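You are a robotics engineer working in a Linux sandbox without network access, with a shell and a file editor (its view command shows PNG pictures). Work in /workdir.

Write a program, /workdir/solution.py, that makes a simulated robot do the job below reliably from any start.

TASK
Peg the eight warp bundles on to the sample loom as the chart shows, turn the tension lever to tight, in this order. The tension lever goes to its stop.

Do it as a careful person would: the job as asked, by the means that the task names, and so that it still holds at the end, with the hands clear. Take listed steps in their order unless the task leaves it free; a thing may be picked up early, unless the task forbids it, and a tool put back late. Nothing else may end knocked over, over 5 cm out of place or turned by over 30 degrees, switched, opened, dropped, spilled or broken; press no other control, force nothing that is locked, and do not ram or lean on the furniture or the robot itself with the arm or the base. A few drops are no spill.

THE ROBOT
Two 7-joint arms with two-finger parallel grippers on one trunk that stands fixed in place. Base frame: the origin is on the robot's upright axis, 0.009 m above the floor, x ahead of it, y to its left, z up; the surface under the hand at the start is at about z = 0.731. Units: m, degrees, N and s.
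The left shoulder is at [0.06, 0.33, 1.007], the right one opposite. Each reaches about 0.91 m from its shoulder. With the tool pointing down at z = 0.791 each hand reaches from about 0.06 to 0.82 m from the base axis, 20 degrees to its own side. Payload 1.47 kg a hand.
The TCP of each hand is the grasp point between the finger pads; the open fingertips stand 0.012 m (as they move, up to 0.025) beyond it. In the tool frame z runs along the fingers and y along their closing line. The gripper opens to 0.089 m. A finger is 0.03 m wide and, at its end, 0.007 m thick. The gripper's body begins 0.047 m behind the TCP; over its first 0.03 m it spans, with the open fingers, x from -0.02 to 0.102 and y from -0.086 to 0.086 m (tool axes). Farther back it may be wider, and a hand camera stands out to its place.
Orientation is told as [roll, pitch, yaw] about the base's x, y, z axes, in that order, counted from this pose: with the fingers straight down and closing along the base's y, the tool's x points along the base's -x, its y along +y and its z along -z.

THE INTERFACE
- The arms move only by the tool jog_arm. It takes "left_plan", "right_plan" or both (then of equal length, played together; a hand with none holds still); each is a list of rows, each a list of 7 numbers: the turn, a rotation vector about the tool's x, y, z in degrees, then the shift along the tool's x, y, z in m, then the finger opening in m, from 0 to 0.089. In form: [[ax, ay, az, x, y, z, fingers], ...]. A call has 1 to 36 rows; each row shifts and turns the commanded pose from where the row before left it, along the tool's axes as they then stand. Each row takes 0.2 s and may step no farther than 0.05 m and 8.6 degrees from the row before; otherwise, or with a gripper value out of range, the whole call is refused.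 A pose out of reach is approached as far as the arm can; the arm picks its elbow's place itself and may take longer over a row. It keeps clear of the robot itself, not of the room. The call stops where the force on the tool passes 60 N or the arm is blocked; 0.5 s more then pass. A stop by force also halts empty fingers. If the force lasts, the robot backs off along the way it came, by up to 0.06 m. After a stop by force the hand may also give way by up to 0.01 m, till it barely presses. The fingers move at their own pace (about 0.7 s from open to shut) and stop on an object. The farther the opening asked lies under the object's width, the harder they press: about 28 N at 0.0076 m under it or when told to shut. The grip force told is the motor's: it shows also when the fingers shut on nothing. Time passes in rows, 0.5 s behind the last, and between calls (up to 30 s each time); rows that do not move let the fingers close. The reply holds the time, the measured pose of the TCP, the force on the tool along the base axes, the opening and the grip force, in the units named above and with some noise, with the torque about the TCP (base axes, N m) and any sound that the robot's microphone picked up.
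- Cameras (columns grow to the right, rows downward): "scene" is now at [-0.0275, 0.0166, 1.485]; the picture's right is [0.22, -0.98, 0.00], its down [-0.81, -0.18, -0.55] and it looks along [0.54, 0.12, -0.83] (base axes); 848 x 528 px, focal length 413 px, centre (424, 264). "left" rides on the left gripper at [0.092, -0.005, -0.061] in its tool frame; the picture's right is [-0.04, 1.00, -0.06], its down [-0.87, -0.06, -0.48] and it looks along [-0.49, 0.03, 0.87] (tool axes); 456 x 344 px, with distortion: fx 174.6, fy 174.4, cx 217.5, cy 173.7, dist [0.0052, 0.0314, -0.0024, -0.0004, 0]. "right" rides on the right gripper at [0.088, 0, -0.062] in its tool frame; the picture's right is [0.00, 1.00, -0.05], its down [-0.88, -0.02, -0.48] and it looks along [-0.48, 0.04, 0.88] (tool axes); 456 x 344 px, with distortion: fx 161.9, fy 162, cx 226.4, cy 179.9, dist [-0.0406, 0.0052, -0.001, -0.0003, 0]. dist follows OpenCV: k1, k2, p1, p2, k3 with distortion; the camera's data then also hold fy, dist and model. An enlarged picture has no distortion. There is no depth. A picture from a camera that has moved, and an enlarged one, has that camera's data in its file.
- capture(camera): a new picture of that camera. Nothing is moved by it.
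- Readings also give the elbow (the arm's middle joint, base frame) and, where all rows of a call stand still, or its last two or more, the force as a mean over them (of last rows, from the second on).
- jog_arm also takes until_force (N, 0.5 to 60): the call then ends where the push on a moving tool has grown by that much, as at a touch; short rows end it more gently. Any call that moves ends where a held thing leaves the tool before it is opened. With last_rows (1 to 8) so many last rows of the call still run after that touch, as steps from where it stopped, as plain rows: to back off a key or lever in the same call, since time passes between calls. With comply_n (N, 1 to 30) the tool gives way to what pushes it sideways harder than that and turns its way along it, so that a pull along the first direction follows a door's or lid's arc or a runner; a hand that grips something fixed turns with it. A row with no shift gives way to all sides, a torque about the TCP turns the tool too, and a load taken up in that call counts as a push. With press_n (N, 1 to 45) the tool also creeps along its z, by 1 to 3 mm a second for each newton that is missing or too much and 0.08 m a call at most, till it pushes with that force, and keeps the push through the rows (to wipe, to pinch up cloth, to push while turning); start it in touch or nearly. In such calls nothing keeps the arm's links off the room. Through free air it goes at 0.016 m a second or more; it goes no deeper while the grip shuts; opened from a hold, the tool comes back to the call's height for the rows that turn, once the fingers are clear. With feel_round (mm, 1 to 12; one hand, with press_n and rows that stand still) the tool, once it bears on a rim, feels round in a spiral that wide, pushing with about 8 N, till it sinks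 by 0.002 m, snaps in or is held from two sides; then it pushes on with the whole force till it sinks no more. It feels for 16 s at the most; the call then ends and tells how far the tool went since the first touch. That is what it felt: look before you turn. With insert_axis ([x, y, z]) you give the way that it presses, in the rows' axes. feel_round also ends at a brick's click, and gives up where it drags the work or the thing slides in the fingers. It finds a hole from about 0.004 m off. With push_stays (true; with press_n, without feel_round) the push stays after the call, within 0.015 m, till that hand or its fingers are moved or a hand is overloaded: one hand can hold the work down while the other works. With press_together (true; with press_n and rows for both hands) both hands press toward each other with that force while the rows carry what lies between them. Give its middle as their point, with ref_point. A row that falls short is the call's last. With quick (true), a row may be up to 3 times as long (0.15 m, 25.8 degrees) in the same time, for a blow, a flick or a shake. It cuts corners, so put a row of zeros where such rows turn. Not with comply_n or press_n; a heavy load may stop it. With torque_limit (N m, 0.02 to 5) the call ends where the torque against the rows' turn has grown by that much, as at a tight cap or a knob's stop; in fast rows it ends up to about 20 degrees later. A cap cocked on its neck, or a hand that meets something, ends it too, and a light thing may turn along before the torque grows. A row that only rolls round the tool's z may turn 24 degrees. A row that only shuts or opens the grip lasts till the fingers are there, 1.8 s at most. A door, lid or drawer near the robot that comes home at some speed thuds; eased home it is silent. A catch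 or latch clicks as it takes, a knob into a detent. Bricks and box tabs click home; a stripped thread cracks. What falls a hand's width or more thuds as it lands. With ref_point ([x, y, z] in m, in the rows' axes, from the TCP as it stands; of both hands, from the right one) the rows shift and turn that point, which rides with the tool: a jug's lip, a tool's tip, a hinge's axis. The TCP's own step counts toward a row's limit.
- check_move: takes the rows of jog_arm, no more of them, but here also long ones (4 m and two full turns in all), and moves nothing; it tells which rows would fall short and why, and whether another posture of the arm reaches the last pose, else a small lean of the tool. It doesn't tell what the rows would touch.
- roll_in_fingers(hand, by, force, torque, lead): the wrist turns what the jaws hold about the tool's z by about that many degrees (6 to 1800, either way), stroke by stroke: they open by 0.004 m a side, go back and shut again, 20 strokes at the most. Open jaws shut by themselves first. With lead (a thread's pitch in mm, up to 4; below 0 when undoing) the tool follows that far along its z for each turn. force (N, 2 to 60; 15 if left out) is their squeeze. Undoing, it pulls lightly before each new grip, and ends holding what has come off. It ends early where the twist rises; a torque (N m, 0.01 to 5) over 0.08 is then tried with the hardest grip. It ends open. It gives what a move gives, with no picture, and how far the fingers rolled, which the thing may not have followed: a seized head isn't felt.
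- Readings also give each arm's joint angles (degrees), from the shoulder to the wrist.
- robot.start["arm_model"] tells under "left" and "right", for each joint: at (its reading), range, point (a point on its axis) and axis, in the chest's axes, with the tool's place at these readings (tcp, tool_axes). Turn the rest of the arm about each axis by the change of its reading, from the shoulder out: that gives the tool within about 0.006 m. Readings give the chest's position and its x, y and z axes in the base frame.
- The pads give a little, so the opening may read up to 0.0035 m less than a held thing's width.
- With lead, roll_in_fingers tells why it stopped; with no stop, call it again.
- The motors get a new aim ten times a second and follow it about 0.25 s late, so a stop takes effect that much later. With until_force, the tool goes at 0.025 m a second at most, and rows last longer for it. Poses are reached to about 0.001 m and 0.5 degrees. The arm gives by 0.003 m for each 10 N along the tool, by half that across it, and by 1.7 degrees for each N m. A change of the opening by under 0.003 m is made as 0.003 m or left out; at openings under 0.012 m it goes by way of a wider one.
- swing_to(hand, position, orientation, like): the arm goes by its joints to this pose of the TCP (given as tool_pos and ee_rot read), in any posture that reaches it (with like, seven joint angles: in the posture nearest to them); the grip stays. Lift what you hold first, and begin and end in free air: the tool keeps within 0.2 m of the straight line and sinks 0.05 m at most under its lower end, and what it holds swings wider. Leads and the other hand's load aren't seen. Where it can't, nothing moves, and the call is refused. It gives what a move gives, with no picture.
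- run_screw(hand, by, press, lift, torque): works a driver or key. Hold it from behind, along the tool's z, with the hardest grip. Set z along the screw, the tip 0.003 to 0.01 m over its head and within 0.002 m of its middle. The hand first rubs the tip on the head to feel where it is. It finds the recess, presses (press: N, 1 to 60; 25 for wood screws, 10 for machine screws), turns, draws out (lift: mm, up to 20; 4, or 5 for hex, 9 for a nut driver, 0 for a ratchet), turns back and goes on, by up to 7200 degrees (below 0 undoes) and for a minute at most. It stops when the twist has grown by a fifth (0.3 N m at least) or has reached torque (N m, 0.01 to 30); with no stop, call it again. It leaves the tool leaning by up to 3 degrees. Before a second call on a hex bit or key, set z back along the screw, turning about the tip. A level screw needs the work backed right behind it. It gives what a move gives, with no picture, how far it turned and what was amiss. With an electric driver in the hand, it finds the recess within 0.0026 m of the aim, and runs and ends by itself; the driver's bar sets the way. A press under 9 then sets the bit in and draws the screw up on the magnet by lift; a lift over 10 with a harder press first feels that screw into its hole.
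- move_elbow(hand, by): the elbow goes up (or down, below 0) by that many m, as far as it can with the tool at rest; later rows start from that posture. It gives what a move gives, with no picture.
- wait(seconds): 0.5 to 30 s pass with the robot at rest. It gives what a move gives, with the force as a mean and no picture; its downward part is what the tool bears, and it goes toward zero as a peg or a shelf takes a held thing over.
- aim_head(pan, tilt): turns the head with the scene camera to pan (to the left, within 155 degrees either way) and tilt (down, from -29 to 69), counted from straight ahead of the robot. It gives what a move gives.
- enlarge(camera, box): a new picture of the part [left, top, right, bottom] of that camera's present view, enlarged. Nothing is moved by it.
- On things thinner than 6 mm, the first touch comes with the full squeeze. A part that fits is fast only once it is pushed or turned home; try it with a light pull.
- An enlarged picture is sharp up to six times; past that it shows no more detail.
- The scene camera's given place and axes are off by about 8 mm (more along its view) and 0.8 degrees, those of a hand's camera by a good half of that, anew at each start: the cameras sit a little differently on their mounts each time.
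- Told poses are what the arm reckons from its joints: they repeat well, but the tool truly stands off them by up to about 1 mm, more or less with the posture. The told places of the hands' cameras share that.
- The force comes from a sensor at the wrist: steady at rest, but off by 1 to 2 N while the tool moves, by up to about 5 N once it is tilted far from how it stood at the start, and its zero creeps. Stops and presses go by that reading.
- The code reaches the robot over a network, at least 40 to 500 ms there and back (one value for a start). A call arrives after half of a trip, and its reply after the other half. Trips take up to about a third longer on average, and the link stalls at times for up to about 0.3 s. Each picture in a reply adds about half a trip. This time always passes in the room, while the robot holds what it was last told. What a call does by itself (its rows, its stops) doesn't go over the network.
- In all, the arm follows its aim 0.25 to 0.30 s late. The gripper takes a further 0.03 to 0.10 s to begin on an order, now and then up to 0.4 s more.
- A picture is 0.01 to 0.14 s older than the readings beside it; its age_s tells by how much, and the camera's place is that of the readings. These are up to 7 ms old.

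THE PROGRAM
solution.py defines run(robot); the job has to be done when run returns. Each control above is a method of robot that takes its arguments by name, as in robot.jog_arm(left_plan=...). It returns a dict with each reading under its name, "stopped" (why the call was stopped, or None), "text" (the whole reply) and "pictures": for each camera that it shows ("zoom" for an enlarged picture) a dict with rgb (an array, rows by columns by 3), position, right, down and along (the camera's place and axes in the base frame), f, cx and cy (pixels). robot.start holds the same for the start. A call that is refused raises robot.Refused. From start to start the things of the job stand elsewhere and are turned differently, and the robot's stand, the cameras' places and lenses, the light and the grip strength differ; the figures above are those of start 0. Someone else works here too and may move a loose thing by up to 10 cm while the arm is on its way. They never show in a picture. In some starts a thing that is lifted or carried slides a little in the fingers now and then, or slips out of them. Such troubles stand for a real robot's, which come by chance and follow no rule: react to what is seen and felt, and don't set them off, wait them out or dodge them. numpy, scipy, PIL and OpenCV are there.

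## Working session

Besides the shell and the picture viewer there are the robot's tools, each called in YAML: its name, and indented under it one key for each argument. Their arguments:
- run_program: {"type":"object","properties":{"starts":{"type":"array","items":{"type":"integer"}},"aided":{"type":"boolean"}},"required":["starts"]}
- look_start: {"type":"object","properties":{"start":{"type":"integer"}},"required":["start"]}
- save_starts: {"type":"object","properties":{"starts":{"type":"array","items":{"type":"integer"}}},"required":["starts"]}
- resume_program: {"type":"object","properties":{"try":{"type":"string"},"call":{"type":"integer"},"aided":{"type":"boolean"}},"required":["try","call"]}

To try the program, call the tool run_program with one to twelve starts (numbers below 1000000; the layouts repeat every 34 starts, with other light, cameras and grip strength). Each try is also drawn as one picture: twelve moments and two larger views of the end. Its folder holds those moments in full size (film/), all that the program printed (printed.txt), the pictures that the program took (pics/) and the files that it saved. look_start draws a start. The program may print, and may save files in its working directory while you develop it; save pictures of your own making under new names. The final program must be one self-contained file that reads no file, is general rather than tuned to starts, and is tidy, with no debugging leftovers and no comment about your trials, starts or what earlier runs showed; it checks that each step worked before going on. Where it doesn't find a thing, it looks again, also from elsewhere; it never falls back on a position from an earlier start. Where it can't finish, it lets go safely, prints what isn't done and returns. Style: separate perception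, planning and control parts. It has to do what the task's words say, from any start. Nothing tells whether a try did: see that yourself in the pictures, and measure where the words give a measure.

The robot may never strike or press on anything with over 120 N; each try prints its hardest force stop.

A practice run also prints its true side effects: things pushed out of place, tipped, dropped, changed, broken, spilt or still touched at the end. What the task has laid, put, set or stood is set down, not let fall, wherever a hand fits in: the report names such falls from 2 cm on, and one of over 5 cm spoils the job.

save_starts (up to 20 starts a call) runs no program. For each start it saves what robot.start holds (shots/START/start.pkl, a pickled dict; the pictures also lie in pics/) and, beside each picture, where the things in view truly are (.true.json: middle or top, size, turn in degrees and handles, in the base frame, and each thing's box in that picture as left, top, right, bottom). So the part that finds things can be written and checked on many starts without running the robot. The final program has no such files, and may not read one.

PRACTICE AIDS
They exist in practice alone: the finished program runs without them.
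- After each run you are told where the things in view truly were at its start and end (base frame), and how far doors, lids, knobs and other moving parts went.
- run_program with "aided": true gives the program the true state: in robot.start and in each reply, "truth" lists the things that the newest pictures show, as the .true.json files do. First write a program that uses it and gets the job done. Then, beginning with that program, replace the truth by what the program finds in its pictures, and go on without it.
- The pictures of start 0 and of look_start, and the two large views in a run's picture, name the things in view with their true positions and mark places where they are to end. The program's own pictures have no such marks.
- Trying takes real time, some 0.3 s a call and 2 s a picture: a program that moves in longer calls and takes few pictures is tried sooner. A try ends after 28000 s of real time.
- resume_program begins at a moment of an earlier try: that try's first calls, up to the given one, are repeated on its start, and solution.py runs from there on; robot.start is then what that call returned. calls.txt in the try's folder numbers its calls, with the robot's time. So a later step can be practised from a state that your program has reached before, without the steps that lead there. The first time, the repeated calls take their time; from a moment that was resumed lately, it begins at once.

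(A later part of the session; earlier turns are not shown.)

```bash
cd /workdir && cat src/p_rig.py src/r_fetch.py
```

```text
# ======================================================================================
# Control: moving and looking
# ======================================================================================

WIDE_OPEN = 0.089
MOST_ROWS = 36
ARM_GIVE = np.array([0.00015, 0.00015, 0.0003])   # per newton, with the fingers down
SWING_ROWS = 5                     # as long as one swing of a peg on its cord
CLEAR_SIGHT = turn(Y, -19.0) @ Z   # in tool axes: where the hand camera sees past the fingers


class Trouble(Exception):
    """A step did not work."""


def insist(condition, complaint):
    if not condition:
        raise Trouble(complaint)


def pace(rows, steady):
    """The share of a move that is done after each of at least so many rows.

    A steady move speeds up and slows down over one swing of a hanging peg, and so leaves it at rest.
    """
    count = int(rows) + 1
    speeds = np.convolve(np.ones(count + -count % SWING_ROWS), np.ones(SWING_ROWS)) if steady else np.ones(count)
    return np.cumsum(speeds) / speeds.sum()


class Hand:
    """One arm with its gripper and camera."""

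    def __init__(self, rig, name):
        self.rig, self.name = rig, name
        self.side = 1.0 if name == "left" else -1.0
        start = rig.robot.start
        chest = pose_of(start["chest position"], np.array(start["chest axes"]).T)
        self.kinematics = Kinematics(start["arm_model"][name], chest)
        self.lens = start["pictures"][name]
        self.told_mount = inverse(self.pose) @ camera_pose(self.lens)
        self.correction, self.gains = np.eye(4), np.ones(3)
        self.aim = self.pose
        self.opening = min(self.width, WIDE_OPEN)
        self.held = None

    def reading(self, name):
        return np.array(self.rig.readings[f"{self.name}_{name}"], float)

    @property
    def pose(self):
        axes = Rotation.from_euler("xyz", self.reading("ee_rot"), degrees=True).as_matrix() @ FINGERS_DOWN
        return pose_of(self.reading("tool_pos"), axes)

    @property
    def width(self):
        return float(self.reading("gripper_width"))

    @property
    def force(self):
        return self.reading("force")

    @property
    def has_peg(self):
        return self.opening == 0.0 and 0.012 < self.width < 0.0178

    @property
    def joints(self):
        return self.reading("joint angles")

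    @property
    def mount(self):
        return self.told_mount @ self.correction

    @property
    def other(self):
        return self.rig.right if self is self.rig.left else self.rig.left

    def move(self, *poses, opening=None, **options):
        if opening is not None:
            self.opening = opening
        return self.rig.move({self: poses}, **options)

    def grip(self, opening):
        return self.move(self.aim, opening=opening)

    def posture(self, goal):
        joints = self.kinematics.elbow_up(goal)
        if joints is None:
            raise Trouble(f"the {self.name} hand cannot reach {np.round(goal[:3, 3], 2)}")
        return joints

    def swing(self, goal):
        """Go briskly through free air, and end with the elbow up."""
        joints, angles = self.posture(goal), roll_pitch_yaw(goal[:3, :3] @ FINGERS_DOWN.T)
        try:
            reply = self.rig.call("swing_to", hand=self.name, position=goal[:3, 3].tolist(),
                                  orientation=angles.tolist(), like=joints.tolist())
        except Trouble:
            arrived = self.carry(goal)
        else:
            self.aim = goal
            arrived = self.arrived(reply)
        if not arrived:
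            raise Trouble(f"the {self.name} arm was stopped on its way")

    def carry(self, goal):
        """Go steadily, with the wrist on a straight line and the tool turning the way round that the joints allow."""
        first, last, to_wrist = self.joints, self.posture(goal), pose_of(self.kinematics.wrist)

        def axes(share):
            return self.kinematics.forward(first + share * (last - first))[0][:3, :3]

        def on_way(share):
            rest = blend(*ends, share)
            return pose_of(rest[:3, 3], axes(share) @ rest[:3, :3]) @ inverse(to_wrist)

        ends = [pose_of((pose @ to_wrist)[:3, 3], axes(share).T @ pose[:3, :3]) for share, pose in enumerate((self.aim, goal))]
        tenths = [inverse(on_way(k / 10)) @ on_way(k / 10 + 0.1) for k in range(10)]
        rows = 10 * max(max(norm(way[:3, 3]) / 0.04, norm(rotvec(way[:3, :3])) / 7.5) for way in tenths)
        return self.move(*map(on_way, pace(rows, steady=True)))

    def relax(self, free_force):
        """Give way till the tool bears next to no load."""
        for _ in range(5):
            load = self.force - free_force
            if norm(load) < 3.5:
                break
            self.move(shifted(self.aim, load * ARM_GIVE), loaded=True)

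    def arrived(self, reply, loaded=False):
        """Whether the tool is where it was sent. Later moves go on from where it is.

        Under load the arm gives: it then stands off its aim without having failed, and keeps that aim.
        """
        if loaded and not reply["stopped"]:
            return True
        there, self.aim = self.is_at(self.aim), self.pose
        return there and not reply["stopped"]

    def is_at(self, goal):
        off = inverse(goal) @ self.pose
        return norm(off[:3, 3]) < 0.008 and norm(rotvec(off[:3, :3])) < 4.0

    def bearing(self, target):
        return heading(target - self.kinematics.shoulder)

    def viewpoint(self, target, distance, yaw, tilt=0.0, toward=0.0):
        """The tool pose that shows the target from this distance, looking down but for a tilt toward a heading."""
        axes = turn(turn(Z, toward) @ Y, -tilt) @ turn(Z, yaw) @ turn(Y, 19.0) @ FINGERS_DOWN
        return pose_of(target - axes @ (self.mount[:3, 3] + distance * CLEAR_SIGHT), axes)

    def box_round(self, points):
        """The part of the camera's own picture that holds these points."""
        lens = self.lens
        local = apply(inverse(self.pose @ self.mount), np.reshape(points, (-1, 3)))
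        flat = np.clip(local[:, :2] / np.maximum(local[:, 2:], 1e-3), -1.7, 1.7)
        squared = np.minimum(norm(flat) ** 2, 2.0)[:, None]
        k1, k2 = lens.get("dist", [0.0, 0.0])[:2]
        pixels = lens["f"] * flat * (1 + k1 * squared + k2 * squared ** 2) + [lens["cx"], lens["cy"]]
        size = np.array(lens["rgb"].shape[1::-1])
        low = np.clip(pixels.min(0), 0, size - 40)
        return np.r_[low, np.clip(pixels.max(0), low + 40, size)]

    def enlarge(self, box):
        picture = self.rig.call("enlarge", camera=self.name, box=[int(round(b)) for b in box])["pictures"]["zoom"]
        view = view_of(picture)
        return view.seen_from(view.pose @ self.correction)

    def look(self, points, margin=0.0):
        """An enlarged picture of these points and a margin round them."""
        around = np.reshape(points, (-1, 1, 3)) + margin * np.vstack([np.eye(3), -np.eye(3)])
        return self.enlarge(self.box_round(around))

    def look_sharply(self, points):
        """A picture of these points, put together from enlargements of its quarters."""
        left, top, right, bottom = box = self.box_round(points)
        x, y = (left + right) / 2, (top + bottom) / 2
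        return stitch(self.enlarge(box), [self.enlarge([a, c, b, d]) for a, b in ((left, x + 2), (x - 2, right))
                                          for c, d in ((top, y + 2), (y - 2, bottom))])


class Rig:
    """The robot with its two hands and its latest readings."""

    def __init__(self, robot):
        self.robot = robot
        self.readings = robot.start
        self.left, self.right = self.hands = Hand(self, "left"), Hand(self, "right")

    def call(self, control, **arguments):
        try:
            reply = getattr(self.robot, control)(**arguments)
        except self.robot.Refused as refusal:
            raise Trouble(f"{control} was refused: {refusal}") from refusal
        if "left_tool_pos" in reply:
            self.readings = reply
        return reply

    def wait(self, seconds):
        return self.call("wait", seconds=seconds)

    def move(self, paths, step=0.045, swivel=8.0, steady=False, loaded=False, **options):
        """Take the hands through their poses together, in rows of at most this step and swivel.

        Returns whether all arrived.
        """
        tracks = {hand: [hand.aim] for hand in paths}
        for goals in zip(*paths.values()):
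            legs = [(track, track[-1], goal) for track, goal in zip(tracks.values(), goals)]
            ways = [inverse(origin) @ goal for _, origin, goal in legs]
            rows = max(max(norm(way[:3, 3]) / step, norm(rotvec(way[:3, :3])) / swivel) for way in ways)
            for track, origin, goal in legs:
                track += [blend(origin, goal, share) for share in pace(rows, steady)]
        for first in range(0, len(next(iter(tracks.values()))) - 1, MOST_ROWS):
            plans = {}
            for hand, track in tracks.items():
                part = track[first:first + MOST_ROWS + 1]
                ways = [inverse(a) @ b for a, b in zip(part, part[1:])]
                plans[f"{hand.name}_plan"] = [np.r_[rotvec(w[:3, :3]), w[:3, 3], hand.opening].tolist() for w in ways]
            reply = self.call("jog_arm", **plans, **options)
            for hand, track in tracks.items():
                hand.aim = track[:first + MOST_ROWS + 1][-1]
            if not all([hand.arrived(reply, loaded) for hand in tracks]):
                return False
        return True


# ======================================================================================
# Control: fetching bundles from the table
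# ======================================================================================

# In the loom's frame: x and y looked at, half the width seen, distance, tilt, heading of the tilt.
LOOKOUTS = ((0.12, -0.35, 0.27, 0.44, 0, 0), (0.12, 0.35, 0.27, 0.44, 0, 0), (0.12, 0.01, 0.22, 0.42, 0, 0),
            (0.14, -0.01, 0.17, 0.33, 30, 0), (0.25, -0.22, 0.22, 0.40, 8, 0), (0.25, 0.22, 0.22, 0.42, 8, 0),
            (-0.02, -0.20, 0.20, 0.36, 15, 45), (-0.02, 0.20, 0.20, 0.36, 15, -45),
            (0.12, -0.55, 0.25, 0.42, 10, -90), (0.12, 0.55, 0.25, 0.42, 25, 90))
CARRY_HEIGHT = 0.36


class Table:
    """Finds the loose bundles, lifts the one that comes off most easily, and lays bundles down."""

    def __init__(self, rig, loom, palette, strung):
        self.rig, self.loom, self.palette, self.strung = rig, loom, palette, strung
        self.boards, self.pale = {}, np.zeros(PLAN.shape[:2], bool)
        self.sightings = {}
        self.failures = []

    def hand_for(self, y):
        return self.rig.left if y > 0.0 else self.rig.right

    def ground(self):
        return ground_heights(self.loom, self.boards.values(), self.pale, self.strung)

    def forget(self, lane=None):
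        """Drop what was seen along with this lane's bundle, or everything."""
        self.sightings = {lookout: bundles for lookout, bundles in self.sightings.items()
                          if lane is not None and all(bundle.lane != lane for bundle in bundles)}

    def survey(self, lookout):
        x, y, half, distance, tilt, toward = lookout
        hand, loom = self.hand_for(y), self.loom
        goal = hand.viewpoint(loom.point(x, y, LYING), distance, loom.yaw - 90.0 * hand.side, tilt, loom.yaw + toward)
        self.sightings[lookout] = []
        if hand.kinematics.ease(goal) < 0.0:
            return
        park(hand.other)
        hand.swing(goal)
        if hand.opening < 0.08:
            hand.grip(WIDE_OPEN)
        corners = lattice([x - half, x + half], [y - half, y + half], [LYING]).reshape(-1, 3)
        view = hand.look_sharply(apply(loom.frame, corners)).within(loom.frame)
        area = footprint(corners) & (~LOOM_AREA | (abs(y) < 0.1))
        pegs = find_pegs(view, area)
        if pegs:
            hand.gains = white_balance(view, pegs)
        boards, pale = find_furniture(view, pegs)
        for frame, size in boards:
            self.boards.setdefault(frame[1, 3] > 0.0, (frame, size))
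        self.pale |= pale
        bundles, ground = find_bundles(view, area & ~self.pale, pegs, self.palette, hand.gains), self.ground()
        for bundle in bundles:
            bundle.pegs = [settled(peg, view.eye, ground) for peg in bundle.pegs]
        self.sightings[lookout] = [bundle for bundle in bundles if bundle.lane not in self.strung]

    def strain(self, hand, pose):
        joints = hand.kinematics.elbow_up(self.loom.frame @ pose)
        if joints is None or min(hand.kinematics.spare(joints), joints[3] - 10.0) < 12.0:
            return np.inf
        return abs(joints[6] - 60.0) / 500.0

    @property
    def bundles(self):
        return sum(self.sightings.values(), [])

    def cords(self, but_lane=None):
        return np.vstack([np.empty((0, 3))] + [bundle.cord for bundle in self.bundles if bundle.lane != but_lane])

    def terrain(self, but_peg=None, but_cord=None):
        pegs = [peg for bundle in self.bundles for peg in bundle.pegs]
        return Terrain(self.ground(), [peg for peg in pegs if not but_peg or peg.gap(but_peg) > 0.012],
                       self.cords(but_cord), np.reshape([peg.at(BAND) for peg in pegs], (-1, 3)))

    def choices(self):
        """The ways to take a bundle: cost, hand, grasp and bundle."""
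        for bundle in self.bundles:
            in_loom = any(abs(peg.seat[1]) < 0.14 and 0.0 < peg.seat[0] < 0.25 for peg in bundle.pegs) or (
                len(bundle.pegs) == 1 and grown(LOOM_AREA, 0.01)[cells(bundle.cord)].any())
            burden = 4.0 * len(bundle.under) - 5.0 * in_loom + 4.0 * (not bundle.pegs)
            for peg in [*bundle.pegs, None]:
                terrain = self.terrain(but_peg=peg) if peg else self.terrain(but_cord=bundle.lane)
                grasps = peg_grasps(peg, terrain, self.cords()) if peg else cord_grasps(bundle, terrain, self.cords(bundle.lane))
                for grasp, place in itertools.product(grasps, self.failures):
                    grasp.cost += 2.5 * (norm(grasp.place - place) < 0.02)
                grasps.sort(key=lambda grasp: grasp.cost)
                grasp = best_grasp(grasps, terrain, lambda pose: self.strain(self.hand_for(pose[1, 3]), pose))
                if grasp:
                    hand = self.hand_for(grasp.pose[1, 3])
                    yield grasp.cost + burden + hand.side, hand, grasp, bundle

    def choose(self):
        """Look beside the loom, into it if a bundle is missing, and farther if none can be taken; then choose one."""
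        for lookout in LOOKOUTS[:4]:
            if lookout not in self.sightings and len({bundle.lane for bundle in self.bundles if bundle.pegs} | self.strung) < LANES:
                self.survey(lookout)
        choices = list(self.choices())
        for lookout in LOOKOUTS:
            if lookout not in self.sightings and all(grasp.cost > 6.0 or not bundle.pegs for _, _, grasp, bundle in choices):
                self.survey(lookout)
                choices = list(self.choices())
        insist(choices, "no bundle is to be seen that can be taken")
        return min(choices, key=lambda choice: choice[0])[1:]

    def look_again(self, hand, grasp):
        """The grasp, suited to where its peg is seen from close by."""
        view = hand.look(apply(self.loom.frame, grasp.peg.ends), 0.025).within(self.loom.frame)
        height = grasp.place[2]
        peg, share = seek_peg(view, [grasp.peg], 0.012, lambda p: [(p.at(HEAD_MIDDLE)[2] - height) / 0.003, p.axis[2] / 0.15])
        insist(share > 0.4 and peg.gap(grasp.peg) < 0.015, "the peg is no longer where it was seen")
        terrain = self.terrain(but_peg=grasp.peg)
        grasps = peg_grasps(settled(peg, view.eye, self.ground()), terrain, self.cords())
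        alike = [other for other in grasps if other.pose[:3, 0] @ grasp.pose[:3, 0] > 0.5]
        grasp = best_grasp(alike, terrain, lambda pose: self.strain(hand, pose))
        insist(grasp, "there is no room for the fingers")
        return grasp

    def pinch(self, hand, grasp):
        """Close the fingers on a peg or cord; returns the grasp as it was made."""
        frame = self.loom.frame
        ready = frame @ grasp.pose @ pose_of(-APPROACH * Z)
        above = within_reach(hand.kinematics, at_height(ready, frame[2, 3] + 0.18))
        park(hand.other)
        hand.opening = PICK_OPENING
        insist(hand.carry(above) and hand.move(ready, step=0.025), "the hand was stopped above the bundle")
        if grasp.peg:
            grasp = self.look_again(hand, grasp)
        goal = frame @ grasp.pose
        hand.move(goal @ pose_of(-(APPROACH - 0.02) * Z))
        free_force = hand.force
        hand.move(shifted(goal, -(0.001 if grasp.peg else 0.003) * Z), step=0.005, until_force=6.0)
        insist(norm(hand.pose[:3, 3] - goal[:3, 3]) < 0.0065, "the fingers met something on their way down")
        hand.grip(0.0)
        hand.relax(free_force)
        insist(hand.has_peg if grasp.peg else 0.0005 < hand.width < 0.009, "the fingers did not get hold")
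        hand.held = grasp.peg and grasp.peg.moved(inverse(hand.pose) @ frame)
        return grasp

    def lift(self, hand, grasp, bundle):
        path = [within_reach(hand.kinematics, self.loom.frame @ pose) for pose in lift_path(grasp, bundle, self.terrain())]
        start = hand.pose
        if not hand.move(*path, step=0.005, until_force=9.0) and hand.width > 0.0005:
            hand.move(path[0], step=0.02)
            hand.move(start, step=0.005, until_force=5.0)
            hand.grip(PICK_OPENING)
            raise Trouble("the bundle is caught on something")
        high = within_reach(hand.kinematics, at_height(hand.aim, self.loom.frame[2, 3] + CARRY_HEIGHT))
        insist(hand.width > 0.0005 and hand.move(high, step=0.025, steady=True), "the bundle slipped as it was lifted")

    def fetch(self):
        """Lift a bundle by one peg. Where neither can be got at, it is first moved to open ground by its cord."""
        for _ in range(6):
            hand, grasp, bundle = self.choose()
            self.failures.append(grasp.place)
            grasp = self.pinch(hand, grasp)
            self.lift(hand, grasp, bundle)
            self.failures.pop()
            if not grasp.peg:
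                self.lay_down(hand)
            self.forget(bundle.lane)
            if grasp.peg:
                return
        raise Trouble("no peg could be got at")

    def lay_down(self, hand):
        """Lay out the bundle that hangs from this hand on open ground, drawing it along so that its pegs lie flat."""
        first, last = free_strip(self.terrain(), hand.side)
        axes = turn(Z, -60.0 * hand.side) @ FINGERS_DOWN
        high, *sinking, down, clear = (
            within_reach(hand.kinematics, self.loom.frame @ pose_of(first + share * (last - first) + height * Z, axes))
            for share, height in ((0.0, CARRY_HEIGHT - TABLE), (0.0, 0.28 if hand.held else 0.2), (0.7, 0.07), (1.0, 0.07),
                                  (1.0, FINGERTIP + 0.003), (1.0, 0.25)))
        hand.carry(high)
        hand.move(*sinking, step=0.015)
        hand.move(down, step=0.005, until_force=4.0)
        hand.grip(0.035)
        hand.held = None
        hand.move(sinking[-1], clear, step=0.02)
```

```bash
cd /workdir && cat src/s_string.py src/t_job.py
```

```text
# ======================================================================================
# Control: getting both pegs of a bundle the right way into the hands
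# ======================================================================================

def between_pads(peg):
    return [peg.at(HEAD_MIDDLE)[1] / 0.002, peg.axis[1] / 0.03]


class Station:
    """The place in free air where a bundle is passed from hand to hand."""

    def __init__(self, rig, loom):
        self.rig, self.top = rig, station_top(loom, rig.hands)
        self.length = CORD_LENGTH

    def hold_up(self, hand):
        goal = bringing(hand.held.at(BAND), self.top, inward(hand.side, 0.0, -180.0))
        if not hand.is_at(goal):
            withdraw(hand.other)
            park(hand.other)
            insist(hand.carry(goal) or not hand.has_peg, "the bundle could not be held up")
        return hand.has_peg

    def find_hanging(self, hand):
        """The peg at the cord's lower end, once it hangs still; None if it is not seen."""
        def seek(place, reach):
            guesses = [Peg(place, Z)] + [Peg(place, turn(Z, way) @ turn(X, 16.0) @ Z) for way in range(0, 360, 45)]
            peg, share = seek_peg(hand.look(place, reach + 0.025), guesses, reach)
            return peg if share > 0.55 and norm(peg.seat - place) < 2.0 * reach else None

        recent, misses = [], 0
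        for _ in range(30):
            peg = seek(recent[-1].seat if recent else self.top - (self.length - 0.06 * (misses % 3)) * Z, 0.045)
            recent, misses = (recent[-2:] + [peg], misses) if peg else ([], misses + 1)
            if misses > 8 or not hand.other.has_peg:
                return None
            if peg is None or max(peg.gap(earlier) for earlier in recent) > 0.004:
                recent = recent[-1:]
                self.rig.wait(2.3)
            elif len(recent) == 3:
                break
        return peg

    def catch(self, hand):
        """Take the hanging peg by its head, from below."""
        hand.opening, hand.held = WIDE_OPEN, None
        watch = pose_of(self.top - (self.length - 0.01) * Z + 0.09 * hand.side * Y, inward(hand.side, 0.0, -180.0))
        if not hand.carry(watch):
            return
        peg = self.find_hanging(hand)
        if not hand.other.has_peg:
            return
        insist(peg, "the hanging peg is not to be seen")
        from_side = hand.look(peg.ends, 0.02)
        if not hand.move(catching_pose(hand.side, peg) @ pose_of(-0.04 * Z), opening=0.06):
            return
        from_below = hand.look(peg.ends, 0.02)
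        closer, share = fit_peg([from_side, from_below], peg)
        peg = closer if share > 0.5 else peg
        self.length = min(norm(self.top - peg.at(BAND)), CORD_LENGTH)
        if hand.move(catching_pose(hand.side, peg), step=0.015):
            hand.grip(0.0)
            hand.held = HELD
        if not hand.has_peg:
            hand.grip(0.06)
            hand.move(hand.aim @ pose_of(-0.05 * Z), watch)

    def pass_to(self, places, attitudes, bulge):
        return self.rig.move({hand: passing_path(hand.side, hand.aim, hand.held, places[hand], attitudes, bulge)
                              for hand in self.rig.hands}, step=0.03)

    def let_hang(self, hand):
        """Bring this hand under the other one, and leave its peg hanging there."""
        places = {hand.other: self.top, hand: self.top - (self.length - 0.025) * Z}
        if self.pass_to(places, [0.0, -180.0], 0.3 * self.length) and hand.other.has_peg:
            hand.move(shifted(hand.aim, -0.02 * Z), step=0.005, until_force=3.0)
            if hand.other.has_peg:
                hand.grip(0.03)
                hand.move(hand.aim @ pose_of(-0.07 * Z), opening=0.06, step=0.015)
                self.length = CORD_LENGTH

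    def inspect(self):
        """Let each camera measure the peg in the other hand. Returns the colour of the bands; None if it failed."""
        places = {hand: self.top - 0.245 * Z + 0.045 * hand.side * Y for hand in self.rig.hands}
        if not self.pass_to(places, [-10.0, 0.0], 0.04):
            return None
        colours = []
        for hand in self.rig.hands:
            view = hand.other.look(HELD.moved(hand.pose).ends, 0.015).within(hand.pose)
            guesses = [HELD.moved(pose_of(HELD.at(HEAD_MIDDLE), turn(Y, tilt)) @ pose_of(-HELD.at(HEAD_MIDDLE)))
                       for tilt in (0, -12, 12, -25, 25)]
            peg, share = seek_peg(view, guesses, 0.014, between_pads)
            if share < 0.45:
                self.let_hang(hand)
                return None
            colours.append(peg_colours(view, peg)[1] * white_balance(view, [peg]))
            hand.held = Peg(peg.seat * (X + Z), unit(peg.axis * (X + Z)))
        return np.mean(colours, 0)

    def take_both_pegs(self):
        """Go on until each hand has one peg ready for its hole. Returns the bundle's colour."""
        self.length = CORD_LENGTH
        for _ in range(16):
            holders = [hand for hand in self.rig.hands if hand.has_peg]
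            unready = [hand for hand in holders if not is_ready(hand.held)]
            insist(holders, "the bundle slipped out of the fingers")
            if len(holders) == 1:
                if self.hold_up(holders[0]):
                    self.catch(holders[0].other)
            elif unready:
                self.let_hang(max(unready, key=lambda hand: hand.held.gap(HELD)))
            else:
                colour = self.inspect()
                if colour is not None and all(hand.has_peg and is_ready(hand.held) for hand in holders):
                    return colour
        raise Trouble("the pegs could not be taken the right way")


def withdraw(hand):
    """Open an empty hand and draw it back."""
    if hand.opening < 0.08:
        hand.grip(max(hand.opening, PICK_OPENING))
        hand.move(hand.aim @ pose_of(-0.08 * Z), step=0.02)
        hand.grip(WIDE_OPEN)
    hand.held = None


# ======================================================================================
# Control: pegging a bundle on to the loom
# ======================================================================================

HARDEST_PUSH = 45.0


def clicked(rig):
    return any(line.startswith("heard") and ("snap" in line or "click" in line) for line in rig.readings["text"].splitlines())


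def depth_in(hand, socket):
    return socket.hole[2] - apply(hand.pose, hand.held.at(PIN_TIP))[2]


def hover(sockets, height, spread=1.0):
    """For each hand the pose at this height over its hole, with the hands so far apart against the holes."""
    middle = np.mean([socket.hole for socket in sockets.values()], 0)
    return {hand: socket.pose(hand.side, hand.held, height * Z + (spread - 1.0) * (socket.hole - middle))
            for hand, socket in sockets.items()}


def move_over(rig, sockets, stages, **options):
    poses = [hover(sockets, *stage) for stage in stages]
    return rig.move({hand: [stage[hand] for stage in poses] for hand in sockets}, **options) and all(
        hand.has_peg for hand in sockets)


def bring_over(rig, sockets):
    """Carry the bundle over its lane and lower its cord between the pins of the raddle."""
    turning = {hand: [pose_of(pose[:3, 3] + 0.04 * hand.side * Y, inward(hand.side, -30.0, 0.0))]
               for hand, pose in hover(sockets, 0.28, 0.6).items()}
    if not (rig.move(turning, step=0.035) and move_over(rig, sockets, [(0.15, 0.7), (0.11, 0.7)], step=0.03)
            and move_over(rig, sockets, [(0.09, 0.9), (0.06, 1.03), (0.035, 1.03)], step=0.005, until_force=7.0)):
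        return False
    for hand, socket in sockets.items():
        view = hand.look([socket.hole, *hand.held.moved(hand.pose).ends], 0.012)
        hole = centre_hole(view, socket.hole)
        if hole is not None:
            socket.hole = hole
    return move_over(rig, sockets, [(0.005, 1.03), (0.003, 1.0)], step=0.01)


def enter(hand, socket, free_force):
    """Slide the pin into the mouth of its hole, feeling round for it if it meets the rim."""
    hand.move(socket.pose(hand.side, hand.held, -0.008 * Z), step=0.002, until_force=9.0)
    if hand.has_peg and depth_in(hand, socket) < 0.003:
        hand.move(socket.pose(hand.side, hand.held, (0.001 - depth_in(hand, socket)) * Z))
        hand.move(hand.aim, hand.aim, press_n=9.0, feel_round=5.0, insert_axis=hand.held.axis.tolist())
    hand.relax(free_force)
    return hand.has_peg and depth_in(hand, socket) > 0.003


def push_home(hand, free_force):
    """Push down in short steps till the peg clicks, then take the load off. Returns whether it clicked."""
    heard, lowest = False, hand.pose[2, 3] - PIN_TIP - 0.002
    for _ in range(20):
        load = hand.force - free_force
        if heard or load[2] > HARDEST_PUSH or hand.pose[2, 3] < lowest:
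            break
        yielding = np.clip(0.5 * ARM_GIVE * (X + Y) * load, -0.0005, 0.0005)
        hand.move(shifted(hand.aim, yielding - 0.002 * Z), loaded=True)
        heard = clicked(hand.rig)
    hand.relax(free_force)
    return heard


def peg_on(rig, sockets):
    """Push both pegs in and let go of them. Returns for each hand whether its peg clicked.

    If a peg does not enter its hole, both are lifted clear again and the answer is None.
    """
    if bring_over(rig, sockets):
        free_forces = {hand: hand.force for hand in sockets}
        if all(enter(hand, socket, free_forces[hand]) for hand, socket in sockets.items()):
            clicks = {hand: push_home(hand, free_forces[hand]) for hand in sockets}
            for hand in sockets:
                hand.opening, hand.held = PICK_OPENING + 0.004, None
            rig.move({hand: [hand.aim] for hand in sockets})
            rig.move({hand: [shifted(hand.aim, 0.06 * Z)] for hand in sockets}, step=0.02)
            return clicks
    middle = np.mean([hand.aim[:3, 3] for hand in sockets], 0)
    rig.move({hand: [shifted(hand.aim, 0.03 * Z), shifted(hand.aim, 0.1 * Z + 0.3 * (middle - hand.aim[:3, 3]))]
              for hand in sockets}, step=0.015)
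    return None


def standing_gap(hand, socket):
    """How far the peg in this hole is seen to stand off its seat; None if no peg stands there."""
    def upright(peg):
        return [*(peg.seat - socket.hole)[:2] / 0.0005, *peg.axis[:2] / 0.03]

    view = hand.look(Peg(socket.hole, -Z).ends, 0.02)
    peg, share = max((fit_peg([view], Peg(socket.hole + gap * Z, -Z), upright) for gap in (0.0, 0.005)), key=lambda fit: fit[1])
    return peg.seat[2] - socket.hole[2] if share > 0.4 else None


def press_down(hand, socket, gap):
    """Press on the peg's head with the shut fingers."""
    def tips_at(height):
        return bringing(FINGERTIP * Z, socket.hole + (height - HEAD_END) * Z, turn(Z, socket.yaw) @ inward(hand.side, -80.0, 0.0))

    hand.move(tips_at(0.04), opening=0.0, step=0.015)
    hand.move(tips_at(gap + 0.005), step=0.005, until_force=6.0)
    free_force = hand.force
    hand.move(tips_at(-0.002), step=0.002, until_force=5.0)
    heard = push_home(hand, free_force)
    hand.move(tips_at(0.04), step=0.02)
    hand.grip(PICK_OPENING)
    return heard


def make_sure(hand, socket, has_clicked):
    """Whether the peg is home in the end; it is pressed again if it did not click or is seen to stand off."""
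    for attempt in range(3):
        gap = standing_gap(hand, socket)
        if gap is None:
            return has_clicked
        if gap < 0.0012 and (has_clicked or attempt):
            return True
        has_clicked |= press_down(hand, socket, gap)
    return has_clicked


# ======================================================================================
# Control: the tension lever
# ======================================================================================

def sight_lever(hand, loom):
    target = apply(loom.frame, LEVER_PIVOT + 0.045 * Z)
    for tilt, toward in ((40, 70), (35, 45), (45, 95)):
        hand.swing(hand.viewpoint(target, 0.26, loom.yaw + 90.0, tilt, loom.yaw + toward))
        angle = lever_angle(hand.look(target, 0.09).within(loom.frame))
        if angle is not None:
            return angle
    raise Trouble("the tension lever was not found")


def pull_lever(hand, loom, angle):
    """Take the knob and turn the lever toward tight till it goes no farther. Returns the angle of its stop."""
    def reached():
        x, _, z = loom.local(hand.pose[:3, 3]) - LEVER_PIVOT
        return heading([z, x])

    hand.opening = 0.045
    insist(hand.carry(shifted(lever_pose(loom, angle, 0.08), 0.08 * Z)) and hand.move(lever_pose(loom, angle, 0.06), step=0.025)
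           and hand.move(lever_pose(loom, angle), step=0.005, until_force=8.0), "the hand was stopped short of the lever")
    free_force = hand.force
    hand.grip(0.0)
    insist(0.017 < hand.width < 0.03, "the lever's knob is not in the fingers")
    angles, loads = [reached()], [0.0]
    for aim in np.arange(angle - 4.0, -80.0, -4.0):
        insist(hand.move(lever_pose(loom, aim), loaded=True), "the lever could not be turned")
        angles.append(reached())
        loads.append(abs((hand.force - free_force) @ hand.pose[:3, 0]))
        stands = len(angles) > 3 and angles[-3] - angles[-1] < 3.5 and loads[-1] - loads[-3] > 7.0
        if stands and angles[-1] < 0.0 or loads[-1] > HARDEST_PUSH + 5.0:
            break
    hand.move(lever_pose(loom, reached()), loaded=True)
    hand.grip(0.045)
    hand.move(hand.aim @ pose_of(-0.07 * Z), step=0.02)
    insist(stands and angles[-1] < 0.0, "the lever did not come to its stop")
    return angles[-1]


def tighten(rig, loom):
    hand = rig.right
    park(rig.left)
    stop = pull_lever(hand, loom, sight_lever(hand, loom))
    hand.move(shifted(hand.aim, 0.1 * Z), opening=WIDE_OPEN)
    insist(sight_lever(hand, loom) < stop + 7.0, "the lever went back from its stop")


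# ======================================================================================
# The job
# ======================================================================================

class Job:
    def __init__(self, rig):
        self.rig, self.strung = rig, set()
        self.loom = measure_loom(rig, locate_loom(rig))
        self.palette = study_chart(rig.left, self.loom)
        self.table = Table(rig, self.loom, self.palette, self.strung)
        self.station = Station(rig, self.loom)

    def string_one(self):
        self.table.fetch()
        for _ in range(4):
            lane = int(nearest_lane(self.station.take_both_pegs(), self.palette)[0])
            insist(lane not in self.strung, "the bundle's colour is that of a lane that is done")
            sockets = share_out(self.rig.hands, self.loom, lane)
            clicks = peg_on(self.rig, sockets)
            if clicks:
                if all([make_sure(hand, socket, clicks[hand]) for hand, socket in sockets.items()]):
                    self.strung.add(lane)
                self.rig.move({hand: [within_reach(hand.kinematics, shifted(hand.aim, 0.12 * Z + 0.12 * hand.side * Y))]
                               for hand in sockets})
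                return
        raise Trouble("the pegs did not go into their holes")

    def recover(self):
        """Lay down what is held, and get both hands up and empty."""
        hands = self.rig.hands
        if all(hand.has_peg and hand.held for hand in hands):
            self.station.let_hang(self.rig.left)
        for hand in sorted(hands, key=lambda hand: hand.has_peg):
            if hand.has_peg and hand.held:
                self.table.lay_down(hand)
            withdraw(hand)
            hand.move(within_reach(hand.kinematics, at_height(hand.aim, max(hand.aim[2, 3], self.loom.frame[2, 3] + 0.2))))
        self.table.forget()


def run(robot):
    rig = Rig(robot)
    job = Job(rig)
    for _ in range(20):
        try:
            if len(job.strung) == LANES:
                tighten(rig, job.loom)
                break
            job.string_one()
        except Trouble as trouble:
            print(f"Trying again: {trouble}.")
            job.recover()
    for hand in rig.hands:
        park(hand)
```

```bash
cd /workdir && cat src/c_loom.py src/d_peg.py src/e_chart.py src/g_lever.py
```

```text
# ======================================================================================
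# Perception: the loom
# ======================================================================================

LANES = 8
APRON, BACK = 0, 1
HOLE_RADIUS = 0.005
USUAL_PITCH = 0.03
ROUGH_BAR_HEIGHT = 0.80


@dataclass
class Loom:
    """Its frame lies on the apron bar's top amid the holes, x toward the back bar, y toward lane 1."""
    frame: np.ndarray
    pitch: float
    span: float

    @staticmethod
    def from_numbers(numbers):
        return Loom(pose_of(numbers[:3], turn(Z, np.degrees(numbers[3]))), *numbers[4:6])

    def numbers(self):
        return np.r_[self.frame[:3, 3], np.radians(self.yaw), self.pitch, self.span]

    @property
    def yaw(self):
        return heading(self.frame[:3, 0])

    @property
    def holes(self):
        """Indexed by bar and lane."""
        across = np.outer((LANES - 1) / 2 - np.arange(LANES), Y) * self.pitch
        return apply(self.frame, np.stack([across, across + self.span * X]))

    def point(self, x, y, z):
        return apply(self.frame, [x, y, z])

    def local(self, points):
        return apply(inverse(self.frame), points)


def centre_hole(view, guess):
    """The middle of the round hole near this point, on the point's level; None if there is none.

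    A hole's bush may mirror the light, so it is told from the wood by any change of colour.
    """
    angles = np.linspace(0.0, 2 * np.pi, 32, endpoint=False)
    spokes = np.column_stack([np.cos(angles), np.sin(angles), 0 * angles])
    radii = np.linspace(0.001, 0.0075, 53)
    terms = np.column_stack([spokes[:, :2], np.ones(len(spokes))])
    for _ in range(3):
        if not view.shows(guess + radii[-1] * spokes).all():
            return None
        rgb = view.colours(guess + spokes[:, None] * radii[:, None])
        change = norm(rgb - np.median(rgb[:, -6:], (0, 1)))
        contrast = np.median(change[:, :12])
        wood = (change < 0.5 * contrast) & (radii > 0.002)
        wood[:, -1] = True
        edge = radii[wood.argmax(1)]
        fit = np.linalg.lstsq(terms, edge, rcond=None)[0]
        guess = guess + [fit[0], fit[1], 0.0]
    is_round = np.std(edge - terms @ fit) < 0.0004 and abs(fit[2] - HOLE_RADIUS) < 0.0012
    return guess if is_round and contrast > 15 else None


def hole_spots(view, middle, reach):
    """Points of the level through `middle` that look like holes."""
    ticks = np.arange(-reach, reach, 0.001)
    points = middle + lattice(ticks, ticks, [0.0])[:, :, 0]
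    rgb = view.colours(points)
    greyness = cv2.morphologyEx(blur(rgb[..., 0] - rgb[..., 2], 1.0), cv2.MORPH_BLACKHAT, disc(7.5))
    spots = [centre_hole(view, points[i, j]) for i, j in peaks(blur(greyness, 2.0) * view.shows(points), 9, 10.0)[:250]]
    return np.array([spot for spot in spots if spot is not None]).reshape(-1, 3)


def find_loom(view, middle):
    """The loom as two parallel rows of eight evenly spaced holes; None if they are not in view."""
    spots = hole_spots(view, middle, 0.36)
    if len(spots) < 2 * LANES - 2:
        return None
    tree = cKDTree(spots)
    rows = []
    for left, right in itertools.permutations(spots, 2):
        if 0.17 < norm(left - right) < 0.26 and abs(wrap(heading(left - right) - 90.0)) < 50.0:
            hits = np.sum(tree.query(np.linspace(left, right, LANES))[0] < 0.002)
            if hits >= LANES - 1:
                rows.append((hits, (left + right) / 2, left - right))
    best, most = None, 0
    for (hits, apron, across), (more_hits, back, _) in itertools.permutations(rows, 2):
        frame = pose_of(apron, turn(Z, heading(across) - 90.0))
        span, offset, _ = apply(inverse(frame), back)
        if 0.17 < span < 0.29 and abs(offset) < 0.012 and hits + more_hits > most:
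            scale = USUAL_PITCH * (LANES - 1) / norm(across)
            frame[:3, 3] = view.eye + scale * (apron - view.eye)
            best, most = Loom(frame, USUAL_PITCH, scale * span), hits + more_hits
    return best


def sight_holes(view, loom):
    """Pairs of a hole's flat index and its pixel, for the holes found near where they should be."""
    spots = hole_spots(view, loom.holes.mean((0, 1)), 0.19)
    if len(spots) < 4:
        return []
    tree, found = cKDTree(spots), []
    for bar, row in enumerate(loom.holes):
        offsets = [d for d in (spots[:, None] - row).reshape(-1, 3) if norm(d) < 0.025] + [np.zeros(3)]
        offset = max(offsets, key=lambda d: np.sum(tree.query(row + d)[0] < 0.009) - 30 * norm(d))
        gaps, nearest = tree.query(row + offset)
        if np.sum(gaps < 0.011) >= 3:
            found += [(bar * LANES + lane, view.project(spots[nearest[lane]])) for lane in np.flatnonzero(gaps < 0.011)]
    return found


def adjust(loom, sightings):
    """Fit the loom and the error of each camera's mount to holes sighted from many sides.

    sightings maps a camera to pairs of a view and what sight_holes found in it.
    Returns the loom, each camera's correction and the typical miss in metres.
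    """
    def corrections(numbers):
        return {camera: pose_of(six[:3], Rotation.from_rotvec(six[3:]).as_matrix())
                for camera, six in zip(sightings, numbers[6:].reshape(-1, 6))}

    def misses(numbers):
        holes = Loom.from_numbers(numbers).holes.reshape(-1, 3)
        result = []
        for camera, correction in corrections(numbers).items():
            for view, found in sightings[camera]:
                points = holes[[k for k, _ in found]]
                error = view.seen_from(view.pose @ correction).project(points) - [pixel for _, pixel in found]
                result.append((error * norm(points - view.eye)[:, None] / view.f).ravel())
        return np.concatenate(result)

    likely = np.r_[loom.numbers()[:4], USUAL_PITCH, loom.span, np.zeros(6 * len(sightings))]
    spread = np.r_[[0.05] * 4, 0.0003, 0.01, np.tile([0.004] * 3 + [0.01] * 3, len(sightings))]
    fit = optimize.least_squares(lambda n: np.r_[misses(n) / 0.001, (n - likely) / spread], likely,
                                 loss="soft_l1", x_scale=0.001)
    return Loom.from_numbers(fit.x), corrections(fit.x), float(np.median(np.abs(misses(fit.x))))


# ======================================================================================
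# Perception: one peg
# ======================================================================================

# Along a peg's axis, counted from the face of its flange that seats on a bar.
PIN_TIP, FLANGE_BACK, BAND, HEAD_FOOT, HEAD_END = 0.014, -0.003, -0.007, -0.012, -0.032
PIN_RADIUS, BAND_RADIUS, PEG_RADIUS = 0.004, 0.0073, 0.008
HEAD_MIDDLE = (HEAD_FOOT + HEAD_END) / 2

# Place along the axis, radius, and whether the ring shows as a sharp edge.
PEG_RINGS = np.array([
    (HEAD_END, 0.006, 0), (HEAD_END + 0.0006, 0.0074, 0), (HEAD_END + 0.002, PEG_RADIUS, 0),
    (HEAD_FOOT, PEG_RADIUS, 1), (BAND - 0.0019, 0.004, 0), (BAND - 0.0018, BAND_RADIUS, 1),
    (BAND + 0.0018, BAND_RADIUS, 1), (BAND + 0.0019, 0.004, 0), (FLANGE_BACK - 0.0001, 0.004, 0),
    (FLANGE_BACK, PEG_RADIUS, 1), (0.0, PEG_RADIUS, 1), (0.0001, PIN_RADIUS, 0),
    (PIN_TIP - 0.002, PIN_RADIUS, 0), (PIN_TIP, 0.0027, 1)])


@dataclass
class Peg:
    """The middle of its seating face, and the direction in which its pin points."""
    seat: np.ndarray
    axis: np.ndarray

    def at(self, along):
        return self.seat + np.multiply.outer(along, self.axis)

    def moved(self, pose):
        return Peg(apply(pose, self.seat), pose[:3, :3] @ self.axis)

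    @property
    def ends(self):
        return self.at([HEAD_END, PIN_TIP])

    def facing(self, eye):
        """Its frame, with z along the pin and x toward the eye."""
        return pose_of(self.seat, axes_from(self.axis, eye - self.seat))

    def gap(self, other):
        return float(norm(self.ends - other.ends).max())


def peg_edges(peg, eye, inner):
    """Points and directions of the peg's outline as seen from the eye; with `inner`, of its other edges too."""
    frame = peg.facing(eye)
    eye = apply(inverse(frame), eye)
    along, radius, sharp = PEG_RINGS.T
    angles = np.linspace(0.0, 2 * np.pi, 28, endpoint=False)
    spokes = np.column_stack([np.cos(angles), np.sin(angles), 0 * angles])
    rings = radius[:, None, None] * spokes + along[:, None, None] * Z
    slopes = np.vstack([[0.0, 1.0], np.diff(PEG_RINGS[:, :2], axis=0), [0.0, -1.0]])
    faces = slopes[:, 0, None, None] * spokes - slopes[:, 1, None, None] * Z
    before, after = (np.sum(face * (eye - rings), -1) > 0 for face in (faces[:-1], faces[1:]))
    outer = (along < HEAD_FOOT) | (along >= 0.0) & (radius != PIN_RADIUS) | (along > 0.01)
    shown = (before != after) & outer[:, None] | (before | after) & (inner * sharp[:, None] > 0)
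    points, directions = [rings[shown]], [np.broadcast_to(np.cross(Z, spokes), rings.shape)[shown]]
    for first, last, r in ((HEAD_END + 0.003, HEAD_FOOT, PEG_RADIUS), (FLANGE_BACK + 0.001, 0.0, PEG_RADIUS),
                           (0.001, PIN_TIP - 0.0015, PIN_RADIUS)):
        for side in (-1.0, 1.0):
            cosine = min(r / max(eye[0], 1e-6), 1.0)
            line = r * np.array([cosine, side * np.sqrt(1 - cosine ** 2), 0.0]) + np.outer(np.arange(first, last, 0.0012), Z)
            points.append(line)
            directions.append(0 * line + Z)
    points, directions = np.vstack(points), np.vstack(directions)
    sight = points[:, None] + unit(eye - points)[:, None] * np.geomspace(0.0007, 0.045, 30)[:, None]
    clear = np.all(norm(sight[..., :2]) > np.interp(sight[..., 2], along, radius, 0.0, 0.0) - 0.0001, 1)
    return apply(frame, points[clear]), directions[clear] @ frame[:3, :3].T


def match_edges(view, peg, reach):
    """Points of the peg's edges, their normals in the picture, the nearest real edges, and how distinct these are."""
    points, directions = peg_edges(peg, view.eye, inner=reach < 0.0012)
    pixels = view.project(points)
    normals = unit(view.project(points + 1e-4 * directions) - pixels) @ [[0.0, 1.0], [-1.0, 0.0]]
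    reach = max(reach * view.f / norm(peg.seat - view.eye), 1.5)
    steps = np.linspace(-1.0, 1.0, 41) * reach
    half = max(0.8, reach / 20)
    ahead, behind = (np.sqrt(sample(view.rgb, pixels[:, None] + (steps + d)[:, None] * normals[:, None]) + 4.0)
                     for d in (half, -half))
    change = ndimage.gaussian_filter1d(norm(ahead - behind), 10.0 / reach, axis=1)
    best = np.argmax(change * np.exp(-0.7 * (steps / reach) ** 2), 1)
    distinct = np.clip(change[np.arange(len(best)), best] - 0.5, 0.0, 1.0)
    return points, normals, pixels + steps[best, None] * normals, distinct * view.shows(points, 2) * (best % 40 > 0)


def snap_peg(views, peg, expect, reaches):
    """Draw the peg's edges on to those near them in the pictures; returns the peg and the share that fit."""
    for reach in reaches:
        matches = [match_edges(view, peg, reach) for view in views]
        frame = peg.facing(views[0].eye)

        def motion(five):
            tilt = Rotation.from_rotvec(np.r_[five[3:], 0.0] / 0.02).as_matrix()
            return frame @ pose_of(five[:3], tilt) @ inverse(frame)

        def misses(five):
            moved = motion(five)
            gaps = [np.sum((view.project(apply(moved, points)) - found) * normals, 1) * norm(peg.seat - view.eye) / view.f
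                    for view, (points, normals, found, _) in zip(views, matches)]
            return np.concatenate([np.concatenate(gaps) / reach, five / 0.02, expect(peg.moved(moved))])

        distinct = np.concatenate([match[3] for match in matches])
        edges, five = slice(len(distinct)), np.zeros(5)
        now = misses(five)
        slopes = np.column_stack([(misses(d) - now) / 1e-5 for d in 1e-5 * np.eye(5)])
        weights = np.ones(len(now))
        for _ in range(5):
            weights[edges] = distinct / np.sqrt(1.0 + (3.0 * (now + slopes @ five)[edges]) ** 2)
            five = -np.linalg.lstsq(slopes * weights[:, None], now * weights, rcond=None)[0]
        peg = peg.moved(motion(five))
    return peg, float(np.mean(distinct * np.exp(-(reach * (now + slopes @ five)[edges] / 0.0004) ** 2)))


def fit_peg(views, guess, expect=lambda peg: []):
    """The peg near this guess that suits the pictures best, and how well it does (0 to 1).

    `expect` gives a peg's misses against what else is known of it, in standard deviations.
    The rings at its neck are easily taken for each other, so the fit starts from several tilts and shifts.
    """
    rough, _ = snap_peg(views, guess, expect, (0.003, 0.003, 0.002, 0.0015))
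    fits = []
    for origin, tilt, slide in [(guess, 0, 0.0), *itertools.product([rough], range(-20, 21, 10), (-0.0017, 0.0, 0.0017))]:
        axis = turn(origin.facing(views[0].eye)[:3, 1], tilt) @ origin.axis
        peg, share = snap_peg(views, Peg(origin.at(HEAD_FOOT + slide) - HEAD_FOOT * axis, axis), expect,
                              (0.0011, 0.0011, 0.0008, 0.0006))
        fits.append((peg, share - 0.005 * np.sum(np.square(expect(peg)))))
    return max(fits, key=lambda fit: fit[1])


def seek_peg(view, guesses, reach, expect=lambda peg: []):
    """Search the picture for a peg turned like one of the guesses and within reach of it."""
    grain = 0.0005
    depth = (guesses[0].seat - view.eye) @ view.pose[:3, 2]
    zoom = depth / grain / view.f
    tones = blur(np.sqrt(cv2.resize(view.rgb, None, fx=zoom, fy=zoom, interpolation=cv2.INTER_AREA) + 4.0), 0.7)
    down, right = np.gradient(tones, axis=(0, 1))
    span = int(reach / grain)
    edges = [np.pad(blur(np.clip(2.5 * norm(np.cos(a) * right + np.sin(a) * down) - 0.3, 0.0, 1.0), 1.0), 2 * span)
             for a in np.arange(8) * np.pi / 8]
    edges = [edge - 0.7 * edges[k - 4] for k, edge in enumerate(edges)]
    candidates = []
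    for guess in guesses:
        points, directions = peg_edges(guess, view.eye, inner=True)
        pixels = view.project(points)
        kinds = np.round(heading((view.project(points + 1e-4 * directions) - pixels).T) / 22.5 + 4).astype(int) % 8
        corners = np.clip(np.round(zoom * pixels) + span, 0, np.array(edges[0].shape[::-1]) - 2 * span).astype(int)
        score = sum(edges[k][i:i + 2 * span, j:j + 2 * span] for k, (j, i) in zip(kinds, corners)) / len(points)
        for i, j in peaks(score, 9, 0.0)[:2]:
            candidates.append((score[i, j], guess.moved(pose_of(view.pose[:3, :2] @ [j - span, i - span] * grain))))
    best = [peg for _, peg in sorted(candidates, key=lambda candidate: -candidate[0])[:4]]
    return max((fit_peg([view], peg, expect) for peg in best + guesses[:1]), key=lambda fit: fit[1])


# ======================================================================================
# Perception: the chart and its colours
# ======================================================================================

PEG_WOOD = np.array([1.0, 0.85, 0.68])


def tint(rgb):
    """Colour apart from brightness: the direction is the hue, the length grows with saturation."""
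    red, green, blue = np.moveaxis(rgb / (np.sum(rgb, -1, keepdims=True) + 1e-6), -1, 0)
    chroma = np.stack([red - green, (red + green) / 2 - blue], -1)
    return chroma / np.sqrt(norm(chroma) + 0.1)[..., None]


def nearest_lane(rgb, palette):
    """The lane whose colour this is, and how far off it is."""
    gaps = norm(tint(rgb)[..., None, :] - tint(palette))
    return gaps.argmin(-1), gaps.min(-1)


def ladders(view):
    """Outlines of shapes on bright ground that enclose a row of large cells, as the chart's drawing does."""
    whiteness = blur(view.rgb, 0.5).min(-1)
    whiteness /= cv2.dilate(blur(whiteness, 1.5), disc(22)) + 1.0
    for level in np.arange(0.9, 0.5, -0.04):
        ink = cv2.dilate((whiteness < level).astype(np.uint8), disc(1))
        outlines, family = cv2.findContours(ink, cv2.RETR_CCOMP, cv2.CHAIN_APPROX_NONE)
        areas = np.array([cv2.contourArea(outline) for outline in outlines])
        for k in np.flatnonzero((areas > 0.015 * ink.size) & (areas < 0.8 * ink.size)):
            if np.sum((family[0, :, 3] == k) & (areas > 0.02 * areas[k])) >= LANES - 3:
                yield outlines[k]


def square_on(view, outline):
    """The drawing between the outer corners of its two bars, seen from the front; None if it has no bars."""
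    inside = cv2.drawContours(np.zeros(view.rgb.shape[:2], np.uint8), [outline], 0, 1, -1)
    tints = tint(blur(view.rgb, 0.6))
    rim = cv2.erode(inside, disc(3)) > cv2.erode(inside, disc(7))
    bars = cv2.morphologyEx(inside * (norm(tints - np.median(tints[rim], 0)) < 0.12), cv2.MORPH_OPEN, disc(1.5))
    if bars.sum() < 0.1 * inside.sum():
        return None
    corners = cv2.approxPolyN(cv2.findNonZero(bars).astype(np.float32), 4).reshape(-1, 2)
    rays = view.rays(corners)
    up, right, _ = ((rays - rays.mean(0)) @ axes_from(rays.mean(0), Z)).T
    clockwise = corners[np.argsort(np.arctan2(right, up) % (2 * np.pi))]
    matrix = cv2.getPerspectiveTransform(clockwise, np.float32([[400, 0], [400, 200], [0, 200], [0, 0]]))
    return cv2.warpPerspective(view.rgb, matrix, (400, 200))


def read_chart(view):
    """The colours of lanes 1 to 8 against the white of the paper; None if the chart is not in view."""
    for outline in ladders(view):
        drawing = square_on(view, outline)
        if drawing is None:
            continue
        across = np.median(drawing[np.r_[48:64, 136:152]], 0)
        dots = ndimage.gaussian_filter1d(drawing[np.r_[29:37, 164:172]].mean((0, 2)), 4.0)
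        stripes = max((np.linspace(first, last, LANES).round().astype(int)
                       for first in range(20, 37) for last in range(365, 382)), key=lambda columns: dots[columns].sum())
        paper = np.median(across[stripes[:, None] + np.arange(-18, -12)], 1)
        palette = np.median(across[stripes[:, None] + np.arange(-2, 3)], 1) / (paper + 1.0)
        is_plain = norm(tint(paper) - tint(paper).mean(0)).max() < 0.06
        is_dotted = np.all(dots[stripes] > 1.15 * dots[stripes - 18])
        if is_plain and is_dotted and min(norm(a - b) for a, b in itertools.combinations(tint(palette), 2)) > 0.1:
            return palette
    return None


# ======================================================================================
# Perception: the tension lever (in the loom's frame)
# ======================================================================================

LEVER_PIVOT = np.array([-0.046, -0.157, -0.018])
KNOB_MIDDLE, KNOB_RADIUS = 0.076, 0.012


def lever_angle(view):
    """How far the lever leans toward the back bar, which is its slack side; None if its knob is not seen."""
    angles, scores = np.arange(-50.0, 61.0), []
    for angle in angles:
        lever = Peg(LEVER_PIVOT, turn(Y, angle) @ Z)
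        across = np.outer(KNOB_RADIUS * np.array([-1.3, -0.7, 0.0, 0.7, 1.3]), lever.facing(view.eye)[:3, 1])
        knob = np.sqrt(view.colours(lever.at(KNOB_MIDDLE + np.linspace(-0.011, 0.011, 9))[:, None] + across))
        stem = np.sqrt(view.colours(lever.at(np.linspace(0.02, 0.045, 9))[None]))
        colour = np.median(knob[:, 1:-1], (0, 1))
        scores.append(np.minimum(norm(knob[:, [0, -1]] - colour), 3.0).mean() - norm(knob[:, 1:-1] - colour).mean()
                      + np.clip(stem - colour, -1.0, 2.0).mean())
    return angles[ndimage.gaussian_filter1d(scores, 1.5).argmax()] if max(scores) > 2.0 else None
```

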